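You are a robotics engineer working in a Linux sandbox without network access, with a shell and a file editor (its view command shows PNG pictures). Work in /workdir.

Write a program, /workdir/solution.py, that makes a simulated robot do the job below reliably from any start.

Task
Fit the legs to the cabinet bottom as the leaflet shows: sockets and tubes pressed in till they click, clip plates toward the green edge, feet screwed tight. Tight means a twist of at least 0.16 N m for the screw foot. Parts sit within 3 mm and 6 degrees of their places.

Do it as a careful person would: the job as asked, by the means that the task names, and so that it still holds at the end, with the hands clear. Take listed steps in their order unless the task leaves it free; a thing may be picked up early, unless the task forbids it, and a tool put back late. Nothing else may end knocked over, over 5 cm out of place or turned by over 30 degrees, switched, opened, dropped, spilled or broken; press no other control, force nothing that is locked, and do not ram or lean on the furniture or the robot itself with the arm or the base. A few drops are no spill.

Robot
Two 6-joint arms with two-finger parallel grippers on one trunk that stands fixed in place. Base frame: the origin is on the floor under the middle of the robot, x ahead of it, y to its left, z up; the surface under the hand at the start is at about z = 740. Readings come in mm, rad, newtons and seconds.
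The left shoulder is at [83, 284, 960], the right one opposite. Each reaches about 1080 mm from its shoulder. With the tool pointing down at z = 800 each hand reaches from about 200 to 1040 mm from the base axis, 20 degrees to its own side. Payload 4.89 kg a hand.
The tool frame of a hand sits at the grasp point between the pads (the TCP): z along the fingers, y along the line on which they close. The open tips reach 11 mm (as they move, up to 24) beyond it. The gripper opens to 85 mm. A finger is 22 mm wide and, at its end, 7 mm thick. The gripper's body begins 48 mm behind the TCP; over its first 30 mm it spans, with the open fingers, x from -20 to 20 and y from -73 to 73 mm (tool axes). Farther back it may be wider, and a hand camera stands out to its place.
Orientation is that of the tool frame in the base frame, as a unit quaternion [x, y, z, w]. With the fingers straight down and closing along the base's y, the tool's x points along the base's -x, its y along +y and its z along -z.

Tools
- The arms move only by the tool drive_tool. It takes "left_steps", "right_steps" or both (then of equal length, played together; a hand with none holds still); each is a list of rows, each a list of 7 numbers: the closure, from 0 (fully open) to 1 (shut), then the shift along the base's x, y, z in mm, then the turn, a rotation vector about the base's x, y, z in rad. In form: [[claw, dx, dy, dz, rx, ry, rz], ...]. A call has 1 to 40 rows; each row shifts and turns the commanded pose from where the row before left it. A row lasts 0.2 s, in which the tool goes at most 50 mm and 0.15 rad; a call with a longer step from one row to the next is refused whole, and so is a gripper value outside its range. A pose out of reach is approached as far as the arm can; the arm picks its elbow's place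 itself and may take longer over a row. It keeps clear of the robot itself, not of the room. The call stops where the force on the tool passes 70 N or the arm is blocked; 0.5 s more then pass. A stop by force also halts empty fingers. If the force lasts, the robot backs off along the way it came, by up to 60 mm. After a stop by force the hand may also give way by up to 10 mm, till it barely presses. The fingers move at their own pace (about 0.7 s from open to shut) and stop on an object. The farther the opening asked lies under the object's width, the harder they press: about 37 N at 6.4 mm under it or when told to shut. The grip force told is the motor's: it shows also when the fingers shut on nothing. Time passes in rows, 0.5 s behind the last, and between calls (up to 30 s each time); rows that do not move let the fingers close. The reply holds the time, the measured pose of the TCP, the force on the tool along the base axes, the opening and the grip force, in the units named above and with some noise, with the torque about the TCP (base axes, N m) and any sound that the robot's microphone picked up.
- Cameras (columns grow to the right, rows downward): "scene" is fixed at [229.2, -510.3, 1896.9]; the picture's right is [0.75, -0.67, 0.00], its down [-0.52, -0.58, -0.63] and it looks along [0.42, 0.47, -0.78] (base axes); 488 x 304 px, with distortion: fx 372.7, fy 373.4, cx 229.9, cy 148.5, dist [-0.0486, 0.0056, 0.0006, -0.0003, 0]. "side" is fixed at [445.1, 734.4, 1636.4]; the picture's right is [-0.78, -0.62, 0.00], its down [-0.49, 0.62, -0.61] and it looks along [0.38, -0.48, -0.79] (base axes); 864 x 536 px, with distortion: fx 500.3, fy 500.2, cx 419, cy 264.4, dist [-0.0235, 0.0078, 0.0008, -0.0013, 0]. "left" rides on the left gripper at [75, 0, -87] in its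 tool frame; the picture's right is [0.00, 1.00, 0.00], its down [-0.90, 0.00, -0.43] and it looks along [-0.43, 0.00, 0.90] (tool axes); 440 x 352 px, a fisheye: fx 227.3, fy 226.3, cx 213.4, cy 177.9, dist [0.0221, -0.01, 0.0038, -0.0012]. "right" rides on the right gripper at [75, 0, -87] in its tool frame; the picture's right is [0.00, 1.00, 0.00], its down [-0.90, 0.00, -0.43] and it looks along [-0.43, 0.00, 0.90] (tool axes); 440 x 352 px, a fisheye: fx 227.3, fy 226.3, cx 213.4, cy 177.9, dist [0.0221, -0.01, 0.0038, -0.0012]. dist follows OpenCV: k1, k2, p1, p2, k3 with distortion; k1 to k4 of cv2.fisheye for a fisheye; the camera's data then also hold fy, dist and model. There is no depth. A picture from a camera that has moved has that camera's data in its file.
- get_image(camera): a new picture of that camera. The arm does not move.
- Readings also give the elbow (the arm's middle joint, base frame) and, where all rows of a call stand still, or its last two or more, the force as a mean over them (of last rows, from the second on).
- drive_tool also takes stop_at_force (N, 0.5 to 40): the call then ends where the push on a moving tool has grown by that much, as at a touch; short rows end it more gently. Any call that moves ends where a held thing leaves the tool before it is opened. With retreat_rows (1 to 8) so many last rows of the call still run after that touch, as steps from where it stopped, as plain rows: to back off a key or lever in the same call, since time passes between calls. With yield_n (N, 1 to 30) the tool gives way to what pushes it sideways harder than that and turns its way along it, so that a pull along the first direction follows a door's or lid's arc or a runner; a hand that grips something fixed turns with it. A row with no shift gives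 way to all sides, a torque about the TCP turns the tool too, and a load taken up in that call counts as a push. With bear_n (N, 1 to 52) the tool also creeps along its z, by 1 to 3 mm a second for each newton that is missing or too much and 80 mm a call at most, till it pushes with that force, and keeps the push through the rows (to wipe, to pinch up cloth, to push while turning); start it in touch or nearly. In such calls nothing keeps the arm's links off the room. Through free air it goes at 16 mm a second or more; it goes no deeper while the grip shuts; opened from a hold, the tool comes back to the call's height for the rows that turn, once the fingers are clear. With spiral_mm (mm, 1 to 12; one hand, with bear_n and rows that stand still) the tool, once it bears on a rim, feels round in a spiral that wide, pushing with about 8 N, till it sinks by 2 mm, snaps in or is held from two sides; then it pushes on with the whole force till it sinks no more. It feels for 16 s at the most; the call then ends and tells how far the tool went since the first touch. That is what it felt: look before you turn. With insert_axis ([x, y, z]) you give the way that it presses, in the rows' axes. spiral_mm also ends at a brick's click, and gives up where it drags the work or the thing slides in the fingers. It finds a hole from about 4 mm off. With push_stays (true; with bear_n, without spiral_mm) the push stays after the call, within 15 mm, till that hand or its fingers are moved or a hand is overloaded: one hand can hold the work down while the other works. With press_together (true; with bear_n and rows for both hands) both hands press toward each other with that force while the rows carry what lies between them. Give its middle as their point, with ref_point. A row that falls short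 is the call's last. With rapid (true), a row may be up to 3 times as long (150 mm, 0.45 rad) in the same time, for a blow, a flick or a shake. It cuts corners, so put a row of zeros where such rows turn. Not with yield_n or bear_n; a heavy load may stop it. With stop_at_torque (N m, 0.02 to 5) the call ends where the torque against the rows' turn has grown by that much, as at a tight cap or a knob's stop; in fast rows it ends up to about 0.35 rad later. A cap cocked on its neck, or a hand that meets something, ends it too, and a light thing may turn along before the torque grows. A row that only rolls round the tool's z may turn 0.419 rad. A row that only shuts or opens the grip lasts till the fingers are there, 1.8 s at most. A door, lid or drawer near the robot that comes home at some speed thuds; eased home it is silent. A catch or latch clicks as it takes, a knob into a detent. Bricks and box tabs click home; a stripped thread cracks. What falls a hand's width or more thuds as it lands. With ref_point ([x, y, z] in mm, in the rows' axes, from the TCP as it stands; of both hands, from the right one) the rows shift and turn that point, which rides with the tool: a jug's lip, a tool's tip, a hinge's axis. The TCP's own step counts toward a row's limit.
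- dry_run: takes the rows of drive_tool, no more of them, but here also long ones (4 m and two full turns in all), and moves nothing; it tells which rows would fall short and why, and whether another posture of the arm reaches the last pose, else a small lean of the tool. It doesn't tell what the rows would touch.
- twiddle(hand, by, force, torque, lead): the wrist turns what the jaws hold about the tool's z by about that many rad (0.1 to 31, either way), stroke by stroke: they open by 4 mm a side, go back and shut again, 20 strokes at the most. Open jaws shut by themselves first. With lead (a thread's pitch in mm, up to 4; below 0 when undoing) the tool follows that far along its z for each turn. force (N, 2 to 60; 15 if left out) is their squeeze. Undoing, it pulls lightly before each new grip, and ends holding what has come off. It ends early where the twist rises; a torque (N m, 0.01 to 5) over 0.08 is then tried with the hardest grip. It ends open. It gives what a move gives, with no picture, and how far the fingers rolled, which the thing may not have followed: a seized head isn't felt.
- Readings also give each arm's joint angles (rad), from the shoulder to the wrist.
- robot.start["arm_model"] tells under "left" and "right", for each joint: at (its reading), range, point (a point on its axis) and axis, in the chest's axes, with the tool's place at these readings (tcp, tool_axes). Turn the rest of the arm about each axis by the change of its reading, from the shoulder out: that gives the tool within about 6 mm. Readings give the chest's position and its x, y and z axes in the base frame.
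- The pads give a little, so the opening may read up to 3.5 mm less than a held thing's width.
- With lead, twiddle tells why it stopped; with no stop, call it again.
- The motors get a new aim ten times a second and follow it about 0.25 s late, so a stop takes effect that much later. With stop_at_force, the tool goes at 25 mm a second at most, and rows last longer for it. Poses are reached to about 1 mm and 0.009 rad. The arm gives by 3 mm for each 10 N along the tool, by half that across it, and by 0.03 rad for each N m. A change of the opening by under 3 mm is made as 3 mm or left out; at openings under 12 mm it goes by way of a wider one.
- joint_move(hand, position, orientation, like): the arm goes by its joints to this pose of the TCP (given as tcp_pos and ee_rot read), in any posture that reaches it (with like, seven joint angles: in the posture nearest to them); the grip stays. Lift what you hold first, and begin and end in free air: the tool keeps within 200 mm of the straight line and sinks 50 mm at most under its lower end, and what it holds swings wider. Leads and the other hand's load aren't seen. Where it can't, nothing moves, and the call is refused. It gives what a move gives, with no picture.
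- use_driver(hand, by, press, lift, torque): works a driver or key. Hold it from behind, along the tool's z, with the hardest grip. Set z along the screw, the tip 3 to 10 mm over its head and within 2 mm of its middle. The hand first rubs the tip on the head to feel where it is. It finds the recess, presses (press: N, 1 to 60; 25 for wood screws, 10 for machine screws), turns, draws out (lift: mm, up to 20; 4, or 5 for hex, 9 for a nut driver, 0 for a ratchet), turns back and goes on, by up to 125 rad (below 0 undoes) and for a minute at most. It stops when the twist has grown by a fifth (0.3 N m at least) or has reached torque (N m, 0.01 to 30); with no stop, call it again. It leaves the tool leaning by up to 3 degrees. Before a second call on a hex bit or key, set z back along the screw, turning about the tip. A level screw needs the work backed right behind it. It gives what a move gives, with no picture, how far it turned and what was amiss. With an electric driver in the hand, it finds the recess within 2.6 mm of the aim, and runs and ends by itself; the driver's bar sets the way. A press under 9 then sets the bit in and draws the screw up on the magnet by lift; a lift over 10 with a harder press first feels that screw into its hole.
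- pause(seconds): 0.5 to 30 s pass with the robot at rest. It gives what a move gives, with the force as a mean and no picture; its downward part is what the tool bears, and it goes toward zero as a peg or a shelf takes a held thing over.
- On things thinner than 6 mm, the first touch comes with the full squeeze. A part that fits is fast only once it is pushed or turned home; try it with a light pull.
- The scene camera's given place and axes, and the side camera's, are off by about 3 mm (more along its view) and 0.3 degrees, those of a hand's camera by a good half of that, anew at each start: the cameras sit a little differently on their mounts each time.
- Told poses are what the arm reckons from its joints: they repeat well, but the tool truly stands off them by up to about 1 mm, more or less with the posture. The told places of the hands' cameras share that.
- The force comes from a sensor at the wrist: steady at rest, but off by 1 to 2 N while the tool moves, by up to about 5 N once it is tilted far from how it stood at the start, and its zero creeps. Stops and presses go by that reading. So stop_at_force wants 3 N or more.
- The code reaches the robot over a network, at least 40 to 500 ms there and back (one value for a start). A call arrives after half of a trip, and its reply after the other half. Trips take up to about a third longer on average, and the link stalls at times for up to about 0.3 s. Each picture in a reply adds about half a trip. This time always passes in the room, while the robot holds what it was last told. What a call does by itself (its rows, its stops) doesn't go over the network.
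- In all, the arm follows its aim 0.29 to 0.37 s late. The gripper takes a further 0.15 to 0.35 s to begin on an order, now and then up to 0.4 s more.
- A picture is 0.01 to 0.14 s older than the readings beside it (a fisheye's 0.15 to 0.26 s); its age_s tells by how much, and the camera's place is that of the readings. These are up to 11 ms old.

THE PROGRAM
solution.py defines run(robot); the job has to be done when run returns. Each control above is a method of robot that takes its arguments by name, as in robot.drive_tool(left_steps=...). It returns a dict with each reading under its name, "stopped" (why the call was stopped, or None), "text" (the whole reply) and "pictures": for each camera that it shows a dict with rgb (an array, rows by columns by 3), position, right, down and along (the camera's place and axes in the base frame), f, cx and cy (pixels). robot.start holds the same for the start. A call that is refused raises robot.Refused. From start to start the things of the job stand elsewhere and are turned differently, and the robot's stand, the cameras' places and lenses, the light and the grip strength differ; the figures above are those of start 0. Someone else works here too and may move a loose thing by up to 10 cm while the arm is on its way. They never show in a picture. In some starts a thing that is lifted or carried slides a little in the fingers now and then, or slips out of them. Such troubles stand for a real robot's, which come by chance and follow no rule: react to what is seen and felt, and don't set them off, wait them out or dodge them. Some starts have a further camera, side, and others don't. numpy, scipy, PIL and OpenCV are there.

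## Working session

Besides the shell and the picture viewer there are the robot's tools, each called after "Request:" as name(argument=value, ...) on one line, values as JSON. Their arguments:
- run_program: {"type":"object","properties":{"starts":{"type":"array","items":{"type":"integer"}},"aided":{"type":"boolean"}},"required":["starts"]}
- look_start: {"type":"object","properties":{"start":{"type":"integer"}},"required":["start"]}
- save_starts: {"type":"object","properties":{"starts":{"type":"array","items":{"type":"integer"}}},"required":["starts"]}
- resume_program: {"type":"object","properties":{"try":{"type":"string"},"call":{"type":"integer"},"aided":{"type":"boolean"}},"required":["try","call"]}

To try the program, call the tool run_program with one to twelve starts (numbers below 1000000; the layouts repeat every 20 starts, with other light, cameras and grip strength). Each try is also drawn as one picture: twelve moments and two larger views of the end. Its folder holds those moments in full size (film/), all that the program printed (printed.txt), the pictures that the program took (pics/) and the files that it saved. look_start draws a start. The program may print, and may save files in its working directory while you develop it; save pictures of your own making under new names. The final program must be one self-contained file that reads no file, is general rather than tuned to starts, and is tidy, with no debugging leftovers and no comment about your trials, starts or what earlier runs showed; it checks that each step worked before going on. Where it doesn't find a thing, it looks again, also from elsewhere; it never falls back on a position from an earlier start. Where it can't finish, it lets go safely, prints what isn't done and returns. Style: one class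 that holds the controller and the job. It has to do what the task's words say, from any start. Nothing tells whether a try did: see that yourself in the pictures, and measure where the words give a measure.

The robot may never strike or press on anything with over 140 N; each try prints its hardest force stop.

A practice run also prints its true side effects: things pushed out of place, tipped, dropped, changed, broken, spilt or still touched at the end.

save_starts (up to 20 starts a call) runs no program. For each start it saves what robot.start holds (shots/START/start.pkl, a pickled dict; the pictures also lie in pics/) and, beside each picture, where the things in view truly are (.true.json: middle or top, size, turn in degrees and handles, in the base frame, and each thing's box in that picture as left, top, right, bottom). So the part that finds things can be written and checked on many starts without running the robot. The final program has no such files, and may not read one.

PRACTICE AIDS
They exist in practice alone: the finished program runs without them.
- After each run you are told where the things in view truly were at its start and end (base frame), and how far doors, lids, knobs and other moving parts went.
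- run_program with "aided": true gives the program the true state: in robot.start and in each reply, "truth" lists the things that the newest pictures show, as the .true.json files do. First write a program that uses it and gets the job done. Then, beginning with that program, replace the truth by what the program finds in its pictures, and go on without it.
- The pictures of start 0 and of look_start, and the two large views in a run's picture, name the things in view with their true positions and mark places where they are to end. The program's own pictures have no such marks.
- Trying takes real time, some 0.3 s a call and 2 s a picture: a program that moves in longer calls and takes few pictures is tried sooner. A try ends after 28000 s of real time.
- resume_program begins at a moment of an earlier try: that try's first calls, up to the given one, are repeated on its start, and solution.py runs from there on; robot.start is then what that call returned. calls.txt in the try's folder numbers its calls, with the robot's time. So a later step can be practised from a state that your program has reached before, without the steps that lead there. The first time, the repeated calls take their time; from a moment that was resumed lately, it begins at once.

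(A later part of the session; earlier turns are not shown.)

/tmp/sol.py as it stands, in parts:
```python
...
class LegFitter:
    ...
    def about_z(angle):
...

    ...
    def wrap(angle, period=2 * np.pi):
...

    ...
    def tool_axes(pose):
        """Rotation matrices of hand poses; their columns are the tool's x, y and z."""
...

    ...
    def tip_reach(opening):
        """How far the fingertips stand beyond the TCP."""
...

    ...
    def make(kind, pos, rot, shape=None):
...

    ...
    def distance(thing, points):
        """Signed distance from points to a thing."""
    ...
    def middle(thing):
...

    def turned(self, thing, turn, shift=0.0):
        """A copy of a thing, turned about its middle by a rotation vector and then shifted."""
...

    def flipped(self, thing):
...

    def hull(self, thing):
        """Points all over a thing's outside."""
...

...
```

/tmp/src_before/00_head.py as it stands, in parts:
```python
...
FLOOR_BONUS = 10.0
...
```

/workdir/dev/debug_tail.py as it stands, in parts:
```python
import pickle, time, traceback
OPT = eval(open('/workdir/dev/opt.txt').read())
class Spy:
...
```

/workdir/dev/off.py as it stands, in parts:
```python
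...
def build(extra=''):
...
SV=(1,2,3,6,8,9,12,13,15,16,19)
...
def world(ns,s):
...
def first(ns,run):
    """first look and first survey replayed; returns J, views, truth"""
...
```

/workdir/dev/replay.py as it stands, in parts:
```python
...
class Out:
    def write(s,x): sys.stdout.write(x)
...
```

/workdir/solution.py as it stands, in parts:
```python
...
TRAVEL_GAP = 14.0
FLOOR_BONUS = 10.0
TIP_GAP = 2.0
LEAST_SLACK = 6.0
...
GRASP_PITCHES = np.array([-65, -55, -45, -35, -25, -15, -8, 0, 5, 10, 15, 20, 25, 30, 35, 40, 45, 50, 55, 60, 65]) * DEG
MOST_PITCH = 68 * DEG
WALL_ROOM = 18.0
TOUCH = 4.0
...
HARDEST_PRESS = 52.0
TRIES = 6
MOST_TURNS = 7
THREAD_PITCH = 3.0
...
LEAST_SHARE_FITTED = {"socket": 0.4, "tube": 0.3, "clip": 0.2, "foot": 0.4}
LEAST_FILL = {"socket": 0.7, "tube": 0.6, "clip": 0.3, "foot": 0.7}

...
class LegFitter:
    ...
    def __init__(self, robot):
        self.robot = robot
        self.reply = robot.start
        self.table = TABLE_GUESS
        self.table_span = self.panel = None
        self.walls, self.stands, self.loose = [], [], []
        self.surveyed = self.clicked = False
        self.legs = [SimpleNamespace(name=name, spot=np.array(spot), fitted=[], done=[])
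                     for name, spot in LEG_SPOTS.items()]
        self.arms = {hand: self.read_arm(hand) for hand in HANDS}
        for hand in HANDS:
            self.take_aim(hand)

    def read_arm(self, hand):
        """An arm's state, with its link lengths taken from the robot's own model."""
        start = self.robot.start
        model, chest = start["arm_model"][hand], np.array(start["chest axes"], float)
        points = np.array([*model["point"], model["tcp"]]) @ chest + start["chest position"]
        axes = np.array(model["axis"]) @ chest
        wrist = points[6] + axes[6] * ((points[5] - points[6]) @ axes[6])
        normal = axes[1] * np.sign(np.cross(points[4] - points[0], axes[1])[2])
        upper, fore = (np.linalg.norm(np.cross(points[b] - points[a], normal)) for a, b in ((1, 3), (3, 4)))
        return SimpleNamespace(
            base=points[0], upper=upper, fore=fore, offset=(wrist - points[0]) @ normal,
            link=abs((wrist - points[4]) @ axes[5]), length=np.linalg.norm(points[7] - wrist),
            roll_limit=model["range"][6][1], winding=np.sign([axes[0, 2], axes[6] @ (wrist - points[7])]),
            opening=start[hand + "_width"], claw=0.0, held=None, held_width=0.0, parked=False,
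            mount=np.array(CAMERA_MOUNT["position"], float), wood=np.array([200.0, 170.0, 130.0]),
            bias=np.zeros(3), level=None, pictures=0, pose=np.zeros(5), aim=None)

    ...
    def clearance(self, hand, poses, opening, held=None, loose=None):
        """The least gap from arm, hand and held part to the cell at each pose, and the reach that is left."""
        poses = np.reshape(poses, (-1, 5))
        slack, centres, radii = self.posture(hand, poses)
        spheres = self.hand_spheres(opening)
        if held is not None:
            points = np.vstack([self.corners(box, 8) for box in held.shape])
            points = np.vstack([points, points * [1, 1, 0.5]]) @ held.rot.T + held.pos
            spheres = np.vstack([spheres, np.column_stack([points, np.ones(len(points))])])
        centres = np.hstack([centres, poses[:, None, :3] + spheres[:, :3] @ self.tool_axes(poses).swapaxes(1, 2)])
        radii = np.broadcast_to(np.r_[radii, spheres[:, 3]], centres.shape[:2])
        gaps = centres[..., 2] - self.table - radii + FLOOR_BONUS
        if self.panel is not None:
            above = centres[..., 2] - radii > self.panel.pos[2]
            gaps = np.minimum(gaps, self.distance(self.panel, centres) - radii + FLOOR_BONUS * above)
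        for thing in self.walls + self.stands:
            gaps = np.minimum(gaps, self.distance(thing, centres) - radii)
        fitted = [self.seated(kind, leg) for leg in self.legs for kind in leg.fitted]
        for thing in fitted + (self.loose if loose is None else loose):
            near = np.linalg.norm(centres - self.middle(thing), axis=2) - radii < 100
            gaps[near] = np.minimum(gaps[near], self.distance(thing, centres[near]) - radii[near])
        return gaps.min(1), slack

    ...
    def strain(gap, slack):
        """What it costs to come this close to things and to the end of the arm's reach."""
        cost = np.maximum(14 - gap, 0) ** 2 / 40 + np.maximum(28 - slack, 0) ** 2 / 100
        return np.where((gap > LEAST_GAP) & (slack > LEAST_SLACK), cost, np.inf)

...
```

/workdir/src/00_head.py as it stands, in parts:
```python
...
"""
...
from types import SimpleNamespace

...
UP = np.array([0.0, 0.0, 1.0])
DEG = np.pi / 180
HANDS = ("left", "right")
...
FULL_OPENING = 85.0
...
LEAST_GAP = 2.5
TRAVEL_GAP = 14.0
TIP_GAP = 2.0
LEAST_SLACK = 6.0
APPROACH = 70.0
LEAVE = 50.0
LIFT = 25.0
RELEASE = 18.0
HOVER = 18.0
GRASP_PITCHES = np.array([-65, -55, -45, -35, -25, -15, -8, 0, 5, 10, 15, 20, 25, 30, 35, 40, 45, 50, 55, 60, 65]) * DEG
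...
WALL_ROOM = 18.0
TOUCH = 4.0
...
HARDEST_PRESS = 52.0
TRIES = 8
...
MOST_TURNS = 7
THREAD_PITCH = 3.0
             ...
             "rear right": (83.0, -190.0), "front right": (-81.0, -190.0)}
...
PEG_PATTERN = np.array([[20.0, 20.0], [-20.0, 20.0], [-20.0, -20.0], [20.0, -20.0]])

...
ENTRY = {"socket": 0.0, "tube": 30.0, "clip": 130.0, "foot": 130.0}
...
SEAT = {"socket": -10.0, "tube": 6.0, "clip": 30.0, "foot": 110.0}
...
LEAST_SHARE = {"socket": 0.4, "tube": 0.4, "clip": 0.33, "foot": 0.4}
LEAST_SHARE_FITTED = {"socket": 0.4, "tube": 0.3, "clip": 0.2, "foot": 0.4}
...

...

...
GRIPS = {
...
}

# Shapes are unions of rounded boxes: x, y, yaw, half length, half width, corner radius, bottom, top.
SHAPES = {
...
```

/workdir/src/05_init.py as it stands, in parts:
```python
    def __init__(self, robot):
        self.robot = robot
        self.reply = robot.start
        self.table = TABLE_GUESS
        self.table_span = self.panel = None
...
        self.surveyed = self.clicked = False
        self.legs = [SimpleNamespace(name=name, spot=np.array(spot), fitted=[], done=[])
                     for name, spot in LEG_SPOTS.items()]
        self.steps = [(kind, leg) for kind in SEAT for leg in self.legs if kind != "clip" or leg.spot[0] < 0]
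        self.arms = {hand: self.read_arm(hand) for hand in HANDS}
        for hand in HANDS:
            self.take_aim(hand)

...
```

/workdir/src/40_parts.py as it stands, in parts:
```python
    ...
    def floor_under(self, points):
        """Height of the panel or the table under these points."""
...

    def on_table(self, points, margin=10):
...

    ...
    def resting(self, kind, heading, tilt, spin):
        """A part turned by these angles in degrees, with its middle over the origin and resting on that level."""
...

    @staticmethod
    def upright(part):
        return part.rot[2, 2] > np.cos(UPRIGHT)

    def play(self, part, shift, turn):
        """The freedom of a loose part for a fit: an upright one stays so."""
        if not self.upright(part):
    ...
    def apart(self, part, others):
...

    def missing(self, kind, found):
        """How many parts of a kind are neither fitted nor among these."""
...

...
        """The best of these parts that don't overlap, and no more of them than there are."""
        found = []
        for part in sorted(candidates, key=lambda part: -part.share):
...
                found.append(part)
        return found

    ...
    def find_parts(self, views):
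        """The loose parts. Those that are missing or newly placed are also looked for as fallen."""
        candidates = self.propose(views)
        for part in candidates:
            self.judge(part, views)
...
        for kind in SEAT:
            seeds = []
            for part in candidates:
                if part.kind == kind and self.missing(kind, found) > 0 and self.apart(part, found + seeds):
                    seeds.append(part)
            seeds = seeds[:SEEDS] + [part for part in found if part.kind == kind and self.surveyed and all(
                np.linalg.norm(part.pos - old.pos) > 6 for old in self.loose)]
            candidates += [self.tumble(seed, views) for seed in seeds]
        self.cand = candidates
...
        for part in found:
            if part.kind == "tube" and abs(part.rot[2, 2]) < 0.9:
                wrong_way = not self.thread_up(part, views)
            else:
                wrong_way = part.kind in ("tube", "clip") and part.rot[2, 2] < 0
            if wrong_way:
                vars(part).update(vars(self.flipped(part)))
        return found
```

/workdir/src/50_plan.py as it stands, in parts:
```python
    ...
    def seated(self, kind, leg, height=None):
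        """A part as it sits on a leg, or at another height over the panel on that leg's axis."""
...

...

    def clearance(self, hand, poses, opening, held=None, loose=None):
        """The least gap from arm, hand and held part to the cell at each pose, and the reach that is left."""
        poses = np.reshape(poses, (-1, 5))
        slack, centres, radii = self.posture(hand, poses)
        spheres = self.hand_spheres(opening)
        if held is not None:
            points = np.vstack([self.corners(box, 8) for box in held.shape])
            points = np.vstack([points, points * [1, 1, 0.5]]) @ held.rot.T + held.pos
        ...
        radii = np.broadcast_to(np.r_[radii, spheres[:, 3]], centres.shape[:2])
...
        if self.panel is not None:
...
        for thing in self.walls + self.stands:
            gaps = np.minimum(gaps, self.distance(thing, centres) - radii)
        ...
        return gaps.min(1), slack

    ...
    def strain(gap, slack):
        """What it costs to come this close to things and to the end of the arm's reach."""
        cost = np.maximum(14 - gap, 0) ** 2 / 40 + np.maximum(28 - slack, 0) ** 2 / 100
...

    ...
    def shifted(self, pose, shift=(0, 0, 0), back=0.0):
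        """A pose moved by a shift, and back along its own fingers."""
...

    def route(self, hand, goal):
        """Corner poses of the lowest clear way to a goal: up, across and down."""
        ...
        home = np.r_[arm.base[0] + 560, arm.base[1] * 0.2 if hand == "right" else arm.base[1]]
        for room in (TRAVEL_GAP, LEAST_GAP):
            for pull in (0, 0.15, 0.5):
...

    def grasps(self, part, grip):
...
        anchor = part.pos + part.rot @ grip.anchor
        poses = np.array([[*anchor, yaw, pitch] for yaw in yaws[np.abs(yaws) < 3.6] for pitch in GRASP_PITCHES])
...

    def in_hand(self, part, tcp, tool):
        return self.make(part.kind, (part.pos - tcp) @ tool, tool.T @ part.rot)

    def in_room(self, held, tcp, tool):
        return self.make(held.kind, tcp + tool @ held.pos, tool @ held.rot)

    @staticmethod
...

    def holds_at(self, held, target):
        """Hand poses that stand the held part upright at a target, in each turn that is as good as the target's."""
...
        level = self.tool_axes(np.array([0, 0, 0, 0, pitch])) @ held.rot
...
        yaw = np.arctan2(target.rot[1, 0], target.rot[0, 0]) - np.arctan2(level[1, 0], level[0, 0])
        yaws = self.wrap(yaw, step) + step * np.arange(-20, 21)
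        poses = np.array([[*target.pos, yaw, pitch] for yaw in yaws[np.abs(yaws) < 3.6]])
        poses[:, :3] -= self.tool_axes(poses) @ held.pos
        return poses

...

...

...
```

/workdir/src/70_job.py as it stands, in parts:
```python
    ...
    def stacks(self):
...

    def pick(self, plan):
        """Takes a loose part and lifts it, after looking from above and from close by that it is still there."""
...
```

```bash
cd /workdir && python3 - <<'EOF'
p='src/00_head.py'; s=open(p).read()
old=s[s.index("# The pads close on"):s.index("# Shapes are unions")]
new='''# The pads close on the anchor, where the part has that width, and go past it by the bite, but no farther down the
# part than the room there. The hand stands at this yaw to the part, or whole steps from it. The first grip of each
# kind is the one to fit it with; the others only move it about.
Grip = namedtuple("Grip", "anchor width bite room yaw step")
GRIPS = {
    "socket": [Grip((0, 0, 29), 41.5, 18, 16, 0, 90)] + [Grip((0, 0, 11.5), 56, 12, 99, yaw, 180) for yaw in (0, 90)],
    "tube": [Grip((0, 0, 100), 33.5, 17, 99, 0, 10), Grip((0, 0, 65), 33.5, 17, 99, 0, 10)],
    "clip": [Grip((-28, 0, 9), 44, 18, 99, 0, 180), Grip((-21, 0, 15), 18, 5, 99, 90, 180)]
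    + [Grip((0, 0, 9), 40, 14, 99, yaw, 180) for yaw in (0, -25, 25)]
    + [Grip((-7, y, 9), 47, 10, 99, 90, 180) for y in (-11, 11)],
    "foot": [Grip((0, 0, 33), 56, 13, 99, 0, 10)],
}

'''
s=s.replace(old,new).replace("from types import","from collections import namedtuple\nfrom types import")
s=s.replace("FLOOR_BONUS = 10.0\n","").replace("TRIES = 6\n","TRIES = 8\nMOST_REGRASPS = 5\nMARGINAL = 100.0\n")
s=s.replace('LEAST_FILL = {"socket": 0.7, "tube": 0.6, "clip": 0.3, "foot": 0.7}','LEAST_FILL = {"socket": 0.55, "tube": 0.45, "clip": 0.2, "foot": 0.55}')
s=s.replace('''PEG_PATTERN =''','''STAGING_SPOTS = [(x, y, 0) for x in (-75, -15) for y in (-75, 0, 75)]
PEG_PATTERN =''')
open(p,'w').write(s)

p='src/05_init.py'; s=open(p).read()
s=s.replace("self.walls, self.stands, self.loose = [], [], []","self.walls, self.stands, self.loose, self.tried = [], [], [], []").replace(" held_width=0.0,","")
open(p,'w').write(s)

p='src/40_parts.py'; s=open(p).read()
s=s.replace('''    def sift(self, candidates):''','''    def sift(self, candidates, strictness):''').replace('''            if part.share > LEAST_SHARE[part.kind] and self.missing(part.kind, found) > 0 \\
                    and self.apart(part, found + self.stacks()):''','''            if (part.share > strictness * LEAST_SHARE[part.kind] and self.missing(part.kind, found) > 0
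                    and self.apart(part, found + self.stacks())):''')
s=s.replace('''        found = self.sift(candidates)
        for kind''','''        found = self.sift(candidates, 1.1)
        for kind''').replace("found = self.sift(candidates)\n","found = self.sift(candidates, 0.85)\n")
open(p,'w').write(s)

p='src/50_plan.py'; s=open(p).read()
s=s.replace('''        gaps = centres[..., 2] - self.table - radii + FLOOR_BONUS
        if self.panel is not None:
            above = centres[..., 2] - radii > self.panel.pos[2]
            gaps = np.minimum(gaps, self.distance(self.panel, centres) - radii + FLOOR_BONUS * above)
''','''        gaps = self.above(centres[..., 2] - radii - self.table)
        if self.panel is not None:
            gaps = np.minimum(gaps, np.maximum(self.distance(self.panel, centres) - radii,
                                               self.above(centres[..., 2] - radii - self.panel.pos[2])))
''').replace('''    def clearance(self''','''    @staticmethod
    def above(height):
        """What a height over a level top is worth as a gap: the top's own height is known well."""
        return np.minimum(6 * height, height + 10)

    def clearance(self''')
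s=s.replace('''        return np.where((gap > LEAST_GAP) & (slack > LEAST_SLACK), cost, np.inf)''','''        cost += MARGINAL * ((gap < LEAST_GAP) | (slack < LEAST_SLACK))
        return np.where((gap > 1) & (slack > LEAST_SLACK / 2), cost, np.inf)''')
s=s[:s.index("    def grasps(")]+'''    def grasps(self, part, grip):
        """Hand poses that take a part by a grip; the fingertips stay off what is under them."""
        axis, line, step = part.rot[:, 2], part.rot @ self.about_z(grip.yaw * DEG)[:, 1], grip.step * DEG
        if abs(axis[2]) < np.cos(UPRIGHT) and step < np.pi:
            line, step = np.cross(UP, axis), np.pi
        yaws = self.wrap(np.arctan2(-line[0], line[1]), step) + step * np.arange(-20, 21)
        anchor = part.pos + part.rot @ grip.anchor
        poses = np.array([[*anchor, yaw, pitch] for yaw in yaws[np.abs(yaws) < 3.6] for pitch in GRASP_PITCHES])
        tools, bite = self.tool_axes(poses), grip.bite
        for way, room in ((UP, anchor[2] - self.floor_under(anchor)), (axis, grip.room)):
            across, _, along = (way @ tools).T
            bite = np.minimum(bite, (room - TIP_GAP - 11 * np.abs(across)) / np.maximum(-along, 1e-3))
        poses[:, :3] += (bite - self.tip_reach(grip.width))[:, None] * tools[:, :, 2]
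        return poses[(bite > 1) & (abs(line[2]) < 0.45)]

    def in_hand(self, part, tcp, tool):
        return self.make(part.kind, (part.pos - tcp) @ tool, tool.T @ part.rot)

    def in_room(self, held, tcp, tool):
        return self.make(held.kind, tcp + tool @ held.pos, tool @ held.rot)

    @staticmethod
    def upright_pitch(held):
        return np.arctan2(-held.rot[0, 2], -held.rot[2, 2])

    def holds_at(self, held, target):
        """Hand poses that stand the held part upright at a target, in each turn that is as good as the target's."""
        pitch = self.upright_pitch(held)
        level = self.tool_axes(np.array([0, 0, 0, 0, pitch])) @ held.rot
        step = 2 * np.pi if held.kind == "clip" else GRIPS[held.kind][0].step * DEG
        yaw = np.arctan2(target.rot[1, 0], target.rot[0, 0]) - np.arctan2(level[1, 0], level[0, 0])
        yaws = self.wrap(yaw, step) + step * np.arange(-20, 21)
        poses = np.array([[*target.pos, yaw, pitch] for yaw in yaws[np.abs(yaws) < 3.6]])
        poses[:, :3] -= self.tool_axes(poses) @ held.pos
        return poses

    def set_downs(self, held, width, loose):
        """Hand poses that rest the held part between the legs, each with a cost for how badly it then stands."""
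        if held.kind == "clip" and held.rot[2, 2] > 0:
            held = self.flipped(held)
        spots = np.array(STAGING_SPOTS) @ self.panel.rot.T + self.panel.pos
        room = np.min([self.distance(part, spots + 15 * UP) for part in loose] + [np.full(len(spots), 60.0)], 0)
        pitches = {np.clip(self.upright_pitch(held), -most, most) for most in np.array([65, 55, 45, 35]) * DEG}
        poses, cost = np.split(np.array([[*spot, yaw, pitch, (60 - gap) / 10 + MARGINAL * (gap < 35)]
                                         for spot, gap in zip(spots, room) for pitch in pitches
                                         for yaw in np.arange(-195, 200, 15) * DEG]), [5], 1)
        tools = self.tool_axes(poses)
        tips = [(x, 0, self.tip_reach(width)) for x in (-11, 11)]
        bottom = (tools[:, 2] @ self.hull(held).T).min(1)
        drop = np.maximum(bottom - (tools[:, 2] @ np.transpose(tips)).min(1) + TIP_GAP, 0)
        poses[:, :2] -= tools[:, :2] @ self.middle(held)
        poses[:, 2] += drop - bottom
        turns = tools @ held.rot
        askew = (1 - turns[:, :, 0] @ self.panel.rot[:, 0]) * (held.kind == "clip")
        return poses, cost[:, 0] + drop / 4 + 8 * askew + 20 * (1 - turns[:, 2, 2]) ** 0.7

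    def best_hold(self, hand, held, width, target, loose):
        """The cost and the hand pose of the best way to lower a held part onto a target, or else to set it down."""
        if target is None:
            (poses, cost), rise = self.set_downs(held, width, loose), LIFT
        else:
            poses, rise = self.holds_at(held, target), ENTRY[held.kind] - SEAT[held.kind] + HOVER
            heading = np.arctan2(*(target.pos - self.arms[hand].base)[1::-1]) / 2
            cost = (poses[:, 3] - heading) ** 2 + (poses[:, 4] / 0.35) ** 2
        samples = [self.shifted(poses, height * UP) for height in np.linspace(0, rise, 2 if target is None else 5)]
        cost = cost + self.strain(*self.tightest(hand, samples, width, loose))
        samples = [poses, self.shifted(poses, back=LEAVE)]
        cost += 0.3 * self.strain(*self.tightest(hand, samples, width + RELEASE, loose))
        return cost.min(), poses[cost.argmin()]

    def tightest(self, hand, samples, opening, loose):
        """The least gap and reach on each of several ways, given as a list of stages with a pose for each way."""
        return np.reshape(self.clearance(hand, samples, opening, None, loose), (2, len(samples), -1)).min(1)

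    def ways_to(self, hand, part, grip):
        """The clear ways to take a part by a grip as cost, pose and opening, the cheapest first."""
        poses, ways = self.grasps(part, grip), []
        if not len(poses):
            return ways
        others = [thing for thing in self.loose if thing is not part]
        samples = [self.shifted(poses, back=back) for back in np.linspace(0, APPROACH, 5)]
        cost = 0.4 * poses[:, 3] ** 2 + (poses[:, 4] / 0.5) ** 2 + (poses[:, 4] < 0)
        cost += 3 * sum(np.all(np.abs(poses - pose) < [20, 20, 20, 0.45, 0.2], 1) for pose in self.tried)
        lifted = self.tightest(hand, [self.shifted(poses, LIFT * UP)], grip.width, others)
        closes = self.tightest(hand, [poses], grip.width + 6, [part])[0] > 0
        for spare, penalty in ((26, 0.0), (13, 1.0)):
            opening = min(grip.width + spare, FULL_OPENING)
            clear = closes & (self.tightest(hand, samples, opening, [part])[0] > 1.5)
            total = cost + penalty + self.strain(*np.minimum(self.tightest(hand, samples, opening, others), lifted))
            ways += [(c, pose, opening) for c, pose in zip(total[clear], poses[clear]) if c < MARGINAL]
        return sorted(ways, key=lambda way: way[0])

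    def choose(self, parts, leg, fitting):
        """The cheapest plan to take one of these parts, to fit it on a leg or else to set it down; None if none is."""
        best, least = None, MARGINAL
        for hand, extra in zip(self.hands_for(leg), (0, 12 if fitting else 1)):
            for part in parts:
                others = [thing for thing in self.loose if thing is not part]
                target = self.seated(part.kind, leg) if fitting else None
                far = fitting * (np.linalg.norm(part.pos - self.seated(part.kind, leg).pos) / 200) ** 2
                for grip in GRIPS[part.kind][:1 if fitting else None]:
                    holds = {}
                    for cost, pose, opening in self.ways_to(hand, part, grip):
                        if cost + extra + far >= least:
                            break
                        held = self.in_hand(part, pose[:3], self.tool_axes(pose))
                        key = tuple(np.round(np.r_[held.rot[:, 2], held.rot[:, 0] * (part.kind == "clip")], 2))
                        if key not in holds:
                            holds[key] = self.best_hold(hand, held, grip.width, target, others)[0]
                        if cost + extra + far + holds[key] < least:
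                            least = cost + extra + far + holds[key]
                            best = SimpleNamespace(hand=hand, part=part, grip=grip, pose=pose, opening=opening,
                                                   fitting=fitting)
        self.least = least
        return best

    @staticmethod
    def hands_for(leg):
        return HANDS if leg.spot[1] > 0 else HANDS[::-1]
'''
open(p,'w').write(s)
p='src/40_parts.py'; s=open(p).read()
s=s.replace("np.cos(9 * DEG)","np.cos(UPRIGHT)"); open(p,'w').write(s)
p='src/00_head.py'; s=open(p).read()
s=s.replace("MOST_PITCH = 68 * DEG\n","UPRIGHT = 9 * DEG\n"); open(p,'w').write(s)
p='src/70_job.py'; s=open(p).read()
a=s.index("    def choose("); b=s.index("    def pick(")
s=s[:a]+s[b:]; open(p,'w').write(s)
EOF
cat > /tmp/e8.py <<'EOF'
import sys; sys.path.insert(0,'/workdir/dev')
from off import *
ns=build(); UP=ns['UP']; DEG=ns['DEG']; rng=np.random.default_rng(int(sys.argv[1]))
CASES={'tube':[(90,0)],'foot':[(75,0),(180,0)],'socket':[(105,0),(180,0)],'clip':[(90,180),(0,0),(90,90)]}
order=list(ns['SEAT'])
for kind in sys.argv[2:]:
  for tilt,spin in CASES[kind]:
    res=[];t=time.time()
    for trial in range(14):
        J=world(ns,int(rng.choice(SV))); k=order.index(kind); n=rng.integers(0,4)
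        J.loose=[p for p in J.loose if order.index(p.kind)>k]
        for i,g in enumerate(J.legs): g.fitted=[q for q in order[:k+(i<n)] if q!='clip' or g.spot[0]<0]
        leg=J.legs[n if kind!='clip' else n|1]
        if kind=='clip' and 'clip' in leg.fitted: leg.fitted.remove('clip')
        while 1:
            xy=np.r_[leg.spot+[794,175]+rng.normal(0,90,2),0]; xy[2]=J.floor_under(xy)
            p=J.turned(J.resting(kind,rng.uniform(0,360),tilt,spin),0*UP,xy); H=np.vstack([J.hull(p),J.middle(p)])
            if J.on_table(H,15).all() and np.ptp(J.floor_under(H))==0 and all(J.distance(o,H).min()>8 for o in J.loose+J.stacks()+J.stands): break
        J.loose.append(p)
        plan=J.choose([p],leg,True) if J.upright(p) else None
        if plan: res.append('D'); continue
        plan=J.choose([p],leg,False)
        if plan is None: res.append(f'NONE{xy[:2].round().astype(int).tolist()}'); continue
        held=J.in_hand(p,plan.pose[:3],J.tool_axes(plan.pose)); J.loose.remove(p) if 0 else J.loose.pop()
        c,pose=J.best_hold(plan.hand,held,plan.grip.width,None,J.loose); q=J.in_room(held,pose[:3],J.tool_axes(pose))
        tl=np.degrees(np.arccos(abs(q.rot[2,2]) if kind=='clip' else np.clip(q.rot[2,2],-1,1)))
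        arm=J.arms[plan.hand]; arm.pose=J.shifted(plan.pose,25*UP); arm.held=held; arm.opening=plan.grip.width
        r=J.route(plan.hand,J.shifted(pose,25*UP))
        arm.held=None; arm.opening=plan.opening; arm.pose=np.array([430,175+(445 if plan.hand=='left' else -445),1060,0,0.]); J.loose.append(p)
        r2=J.route(plan.hand,J.shifted(plan.pose,back=70))
        res.append(f"{tl:.0f}"+(f"/y{np.degrees(np.arctan2(q.rot[1,0],q.rot[0,0])):.0f}" if kind=='clip' else '')+f"(g{ns['GRIPS'][kind].index(plan.grip)} p{np.degrees(plan.pose[4]):.0f}>{np.degrees(pose[4]):.0f} c{J.least:.0f})"+('' if r else '!route')+('' if r2 else '!approach'))
    print(kind,tilt,spin,' '.join(res),'%.1fs each'%((time.time()-t)/14),flush=True)
EOF
export OMP_NUM_THREADS=1 OPENBLAS_NUM_THREADS=1; timeout 560 python3 /tmp/e8.py 1 tube foot socket > /tmp/o1 2>&1 & timeout 560 python3 /tmp/e8.py 2 clip > /tmp/o2 2>&1; wait; cat /tmp/o1 /tmp/o2
```

```text
tube 90 0 50(g0 p25>65 c11) 0(g0 p25>-65 c3) NONE[898, 433] 10(g1 p-15>65 c3) 0(g0 p-25>65 c2) 25(g1 p0>65 c4) 0(g0 p25>-65 c1) 0(g0 p-25>65 c2) NONE[964, -259] 0(g0 p25>-65 c2) 0(g0 p25>-65 c1) NONE[671, -93] 17(g1 p-8>65 c3) 0(g0 p25>-65 c2) 1.6s each
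sol:847: RuntimeWarning: invalid value encountered in power
foot 75 0 NONE[803, -2] 12(g0 p-8>55 c3) 12(g0 p-8>55 c3) 5(g0 p5>-65 c2) NONE[770, 362] 0(g0 p15>-60 c2) 0(g0 p35>-40 c3) 0(g0 p10>-65 c2)!route 0(g0 p15>-60 c1) 0(g0 p10>-65 c0) NONE[782, -25] 5(g0 p5>-65 c2)!route 0(g0 p-15>60 c2) NONE[972, 63] 0.7s each
foot 180 0 95(g0 p20>-65 c22) 95(g0 p20>-65 c22) 95(g0 p20>-65 c23) 95(g0 p20>-65 c22) 95(g0 p20>-65 c22) 95(g0 p20>-65 c22) 95(g0 p20>-65 c22) 95(g0 p20>-65 c22) 95(g0 p20>-65 c22) 95(g0 p20>-65 c22) 95(g0 p20>-65 c23) NONE[962, 36] 95(g0 p20>-65 c22) 95(g0 p20>-65 c22) 1.9s each
socket 105 0 NONE[966, -102] 5(g0 p35>-65 c4) 15(g1 p25>-65 c6) 5(g0 p35>-65 c2) 5(g0 p35>-65 c2) 10(g1 p30>-65 c6) 35(g1 p5>-65 c8) 25(g1 p-25>55 c6) 5(g0 p35>-65 c4) 25(g0 p-25>55 c6) 5(g0 p35>-65 c4) 5(g0 p35>-65 c2) NONE[1029, -185] 10(g0 p30>-65 c3) 3.1s each
socket 180 0 65(g2 p50>-65 c20) 60(g2 p55>-65 c17) 70(g1 p45>-65 c20) 65(g1 p50>-65 c17) 60(g2 p55>-65 c16) 65(g1 p50>-65 c17) 55(g2 p60>-65 c15) 65(g1 p50>-65 c17) 65(g1 p50>-65 c17) 70(g2 p45>-65 c17) 65(g1 p50>-65 c17) 65(g2 p50>-65 c17) 55(g1 p60>-65 c16) 65(g2 p50>-65 c17) 4.9s each
sol:847: RuntimeWarning: invalid value encountered in power
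clip 90 180 20/y15(g2 p25>-45 c6) 20/y45(g2 p5>-65 c7) 15/y15(g2 p30>-45 c6) 5/y15(g2 p40>-45 c6) 15/y15(g2 p30>-45 c6) 15/y45(g2 p10>-65 c9) 15/y45(g2 p10>-65 c5) 30/y-60(g2 p-15>45 c17) 10/y45(g2 p15>-65 c10) 10/y45(g2 p15>-65 c7) 15/y15(g2 p30>-45 c6) 15/y15(g2 p30>-45 c6) 15/y45(g2 p10>-65 c5) 15/y15(g2 p30>-45 c5) 7.7s each
clip 0 0 D 0/y0(g2 p0>-0 c0) 0/y0(g1 p0>-0 c0) D 0/y-0(g6 p0>-0 c1) D D 0/y-0(g1 p0>-0 c0) 0/y0(g2 p0>-0 c0) D D D 0/y-0(g5 p15>15 c1) 0/y-0(g5 p10>10 c1) 0.4s each
clip 90 90 20/y30(g6 p15>-55 c7) 15/y0(g6 p20>-55 c4) 5/y0(g5 p30>-55 c3) 0/y15(g5 p30>-60 c3) 15/y0(g6 p20>-55 c3) 20/y-0(g6 p-25>45 c13) 0/y15(g5 p30>-60 c3) 15/y-15(g6 p20>-55 c3) 15/y0(g6 p20>-55 c3) 15/y-15(g6 p20>-55 c4) 20/y-0(g5 p-25>45 c9) 0/y-0(g1 p50>-40 c6) 15/y0(g6 p20>-55 c4) 0/y-0(g5 p45>-45 c4) 3.0s each
```

```bash
cd /workdir && python3 - <<'EOF'
p='src/00_head.py'; s=open(p).read()
old=s[s.index("# The pads close on"):s.index("# Shapes are unions")]
new='''# The pads close along a line on the anchor, where the part has that width. They go past it by the bite, but no farther
# down the part than the room there. Turned by whole steps (degrees) round the part, a grip is as good. The first grip
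# of each kind is the one to fit it with; the others only move it about.
Grip = namedtuple("Grip", "anchor line width bite room step", defaults=(99, 180))
GRIPS = {
    "socket": (Grip((0, 0, 29), (0, 1, 0), 41.5, 18, 16, 90), Grip((0, 0, 25), (0, 0, 1), 30, 10),
               Grip((0, 0, 11.5), (0, 1, 0), 56, 12), Grip((0, 0, 11.5), (1, 0, 0), 56, 12)),
    "tube": tuple(Grip((0, 0, height), (0, 1, 0), 33.5, 17, 99, 10) for height in (100, 65, 30)),
    "clip": (Grip((-28, 0, 9), (0, 1, 0), 44, 18), Grip((-21, 0, 15), (1, 0, 0), 18, 5),
             *(Grip((0, 0, 9), line, 40, 14) for line in ((0, 1, 0), (0.42, 0.91, 0), (-0.42, 0.91, 0))),
             *(Grip((-7, y, 9), (1, 0, 0), 47, 10) for y in (-11, 11))),
    "foot": (Grip((0, 0, 33), (0, 1, 0), 56, 13, 99, 10), Grip((0, 0, 12), (0, 1, 0), 40, 8, 99, 10),
             Grip((0, 0, 20), (0, 0, 1), 40, 10)),
}

'''
s=s.replace(old,new); open(p,'w').write(s)
p='src/50_plan.py'; s=open(p).read()
s=s.replace("part.rot @ self.about_z(grip.yaw * DEG)[:, 1], grip.step","part.rot @ grip.line, grip.step")
s=s.replace('''        return poses, cost[:, 0] + drop / 4 + 8 * askew + 20 * (1 - turns[:, 2, 2]) ** 0.7''','''        tilt = np.arccos(np.clip(turns[:, 2, 2], -1, 1))
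        return poses, cost[:, 0] + drop / 4 + 8 * askew + 10 * tilt + 10 * np.tanh(tilt / 0.25) ** 2''')
old=s[s.index("        for room in (TRAVEL_GAP"):s.index("    def grasps(")]
new='''        for room, (pull, lean), rise in product((TRAVEL_GAP, LEAST_GAP), DETOURS, RISES):
            ends = [np.r_[pose[:2], max(start[2], goal[2]) + rise, pose[3:]] for pose in (start, goal)]
            inner = [np.r_[pose[:2] + pull * (home - pose[:2]), pose[2:4], lean * pose[4]] for pose in ends]
            for corners in ([ends[0], *inner, ends[1], goal], [*inner, goal])[:2 if pull else 1]:
                stretches = [self.line(a, b, 12) for a, b in zip([start] + corners, corners)]
                needs = [min(room, gap[0] - 1)] + [room] * (len(corners) - 2) + [min(room, gap[1] - 1)]
                gaps, slack = self.clearance(hand, np.vstack(stretches), arm.opening, arm.held)
                if slack[1:].min() > LEAST_SLACK / 2 and np.all(gaps > np.repeat(needs, list(map(len, stretches)))):
                    return corners
        return None

'''
s=s.replace(old,new); open(p,'w').write(s)
p='src/00_head.py'; s=open(p).read()
s=s.replace("from types import","from itertools import product\nfrom types import").replace("TIP_GAP = 2.0\n","""# A way may rise, pull in toward the robot by some share and keep only a share of the hand's pitch.
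RISES = (0, 15, 30, 50, 75, 100, 130, 170, 220)
DETOURS = ((0, 1), (0.15, 1), (0, 0), (0.5, 1), (0.3, 0))
TIP_GAP = 2.0
""")
open(p,'w').write(s)
EOF
export OMP_NUM_THREADS=1 OPENBLAS_NUM_THREADS=1; timeout 560 python3 /tmp/e8.py 1 tube foot socket > /tmp/o1 2>&1 & timeout 560 python3 /tmp/e8.py 2 clip tube tube > /tmp/o2 2>&1; wait; cat /tmp/o1 /tmp/o2
```

```text
tube 90 0 50(g0 p25>65 c20) 0(g0 p25>-65 c3) NONE[898, 433] 5(g2 p20>-65 c5) 0(g0 p-25>65 c2) 25(g1 p0>65 c13) 0(g0 p25>-65 c1) 0(g0 p-25>65 c2) NONE[964, -259] 0(g0 p25>-65 c2) 0(g0 p25>-65 c1) NONE[671, -93] 10(g2 p-25>55 c8) 0(g0 p25>-65 c2) 3.2s each
foot 75 0 NONE[803, -2] 0(g0 p-15>60 c1) 0(g0 p10>-65 c5) 0(g0 p10>-65 c2) NONE[770, 362] 0(g0 p15>-60 c2) 0(g0 p-35>40 c3) 0(g0 p10>-65 c2) 0(g0 p15>-60 c1) 0(g0 p10>-65 c0) 25(g1 p-15>-65 c18) 0(g0 p10>-65 c2) 0(g0 p-15>60 c2) NONE[972, 63] 1.7s each
foot 180 0 60(g1 p55>-65 c25) 60(g1 p55>-65 c25) 70(g1 p45>-65 c26) 55(g1 p60>-65 c24) 70(g1 p45>-65 c25) 55(g1 p60>-65 c24) 60(g1 p55>-65 c25) 60(g1 p55>-65 c24) 60(g1 p55>-65 c24) 60(g1 p55>-65 c24) 55(g1 p60>-65 c25) 80(g1 p35>-65 c27) 60(g1 p55>-65 c24) 60(g1 p55>-65 c24) 6.1s each
socket 105 0 NONE[966, -102] 0(g0 p40>-65 c4) 15(g2 p25>-65 c12) 0(g0 p40>-65 c2) 0(g0 p40>-65 c2) 10(g2 p30>-65 c10) 35(g2 p5>-65 c18) 15(g2 p25>-65 c13) 0(g0 p40>-65 c4) 5(g2 p35>-65 c9) 0(g0 p40>-65 c4) 0(g0 p40>-65 c2) NONE[1029, -185] 0(g0 p40>-65 c4) 3.0s each
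socket 180 0 65(g3 p50>-65 c27) 65(g3 p50>-65 c24) 70(g2 p45>-65 c27) 65(g2 p50>-65 c24) 60(g3 p55>-65 c24) 65(g2 p50>-65 c25) 55(g3 p60>-65 c24) 65(g2 p50>-65 c24) 65(g2 p50>-65 c24) 70(g3 p45>-65 c25) 65(g2 p50>-65 c25) 65(g3 p50>-65 c24) 55(g2 p60>-65 c24) 65(g3 p50>-65 c24) 3.7s each
clip 90 180 0/y45(g4 p25>-65 c7) 10/y45(g2 p15>-65 c13) 0/y45(g2 p25>-65 c7) 0/y45(g2 p25>-65 c7) 0/y45(g2 p25>-65 c7) 5/y-60(g2 p30>-55 c12) 5/y45(g3 p20>-65 c8) 30/y-60(g2 p-15>45 c27) 5/y45(g2 p20>-65 c12) 0/y45(g2 p25>-65 c7) 0/y45(g2 p25>-65 c7) 0/y45(g2 p25>-65 c7) 0/y45(g2 p25>-65 c7) 0/y45(g2 p25>-65 c6) 9.3s each
clip 0 0 D 0/y0(g2 p0>-0 c0) 0/y-0(g1 p0>-0 c0) D 0/y-0(g6 p0>-0 c1) D D 0/y0(g1 p0>-0 c0) 0/y0(g2 p0>-0 c0) D D D 0/y0(g5 p15>15 c1) 0/y0(g5 p10>10 c1) 0.3s each
/tmp/e8.py:26: RuntimeWarning: invalid value encountered in arccos
  tl=np.degrees(np.arccos(abs(q.rot[2,2]) if kind=='clip' else np.clip(q.rot[2,2],-1,1)))
clip 90 90 5/y60(g6 p20>-65 c11) 0/y0(g5 p35>-55 c4) 0/y0(g5 p35>-55 c3) 0/y15(g5 p30>-60 c3) 0/y0(g5 p35>-55 c3) 10/y45(g6 p-25>55 c18) 0/y15(g5 p30>-60 c3) 0/y-30(g6 p30>-60 c5) nan/y15(g5 p30>-60 c5) 0/y30(g6 p25>-65 c5) 0/y30(g5 p25>-65 c9) 0/y-0(g1 p50>-40 c6) 0/y0(g5 p35>-55 c4) 0/y-0(g5 p45>-45 c4) 3.1s each
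tube 90 0 0(g0 p25>-65 c3) 0(g1 p25>-65 c1) 0(g0 p25>-65 c1) NONE[950, 254] 0(g0 p25>-65 c2) 10(g2 p-25>55 c10) 25(g2 p0>-65 c16) NONE[641, -24] 0(g0 p25>-65 c1) 0(g2 p25>-65 c1) 0(g2 p25>-65 c3) 0(g1 p-25>65 c2) 15(g2 p10>-65 c13) 0(g0 p25>-65 c1) 2.6s each
tube 90 0 0(g0 p25>-65 c1) 10(g2 p15>-65 c9) 35(g2 p0>55 c16) 0(g2 p25>-65 c6) 25(g2 p0>-65 c16) 0(g1 p-25>65 c3) 0(g2 p25>-65 c3) 0(g1 p25>-65 c2) NONE[1021, -49] 0(g0 p-25>65 c2) NONE[1093, -60] 10(g2 p15>-65 c8) 0(g1 p-25>65 c2) 30(g1 p5>65 c16) 4.0s each
```

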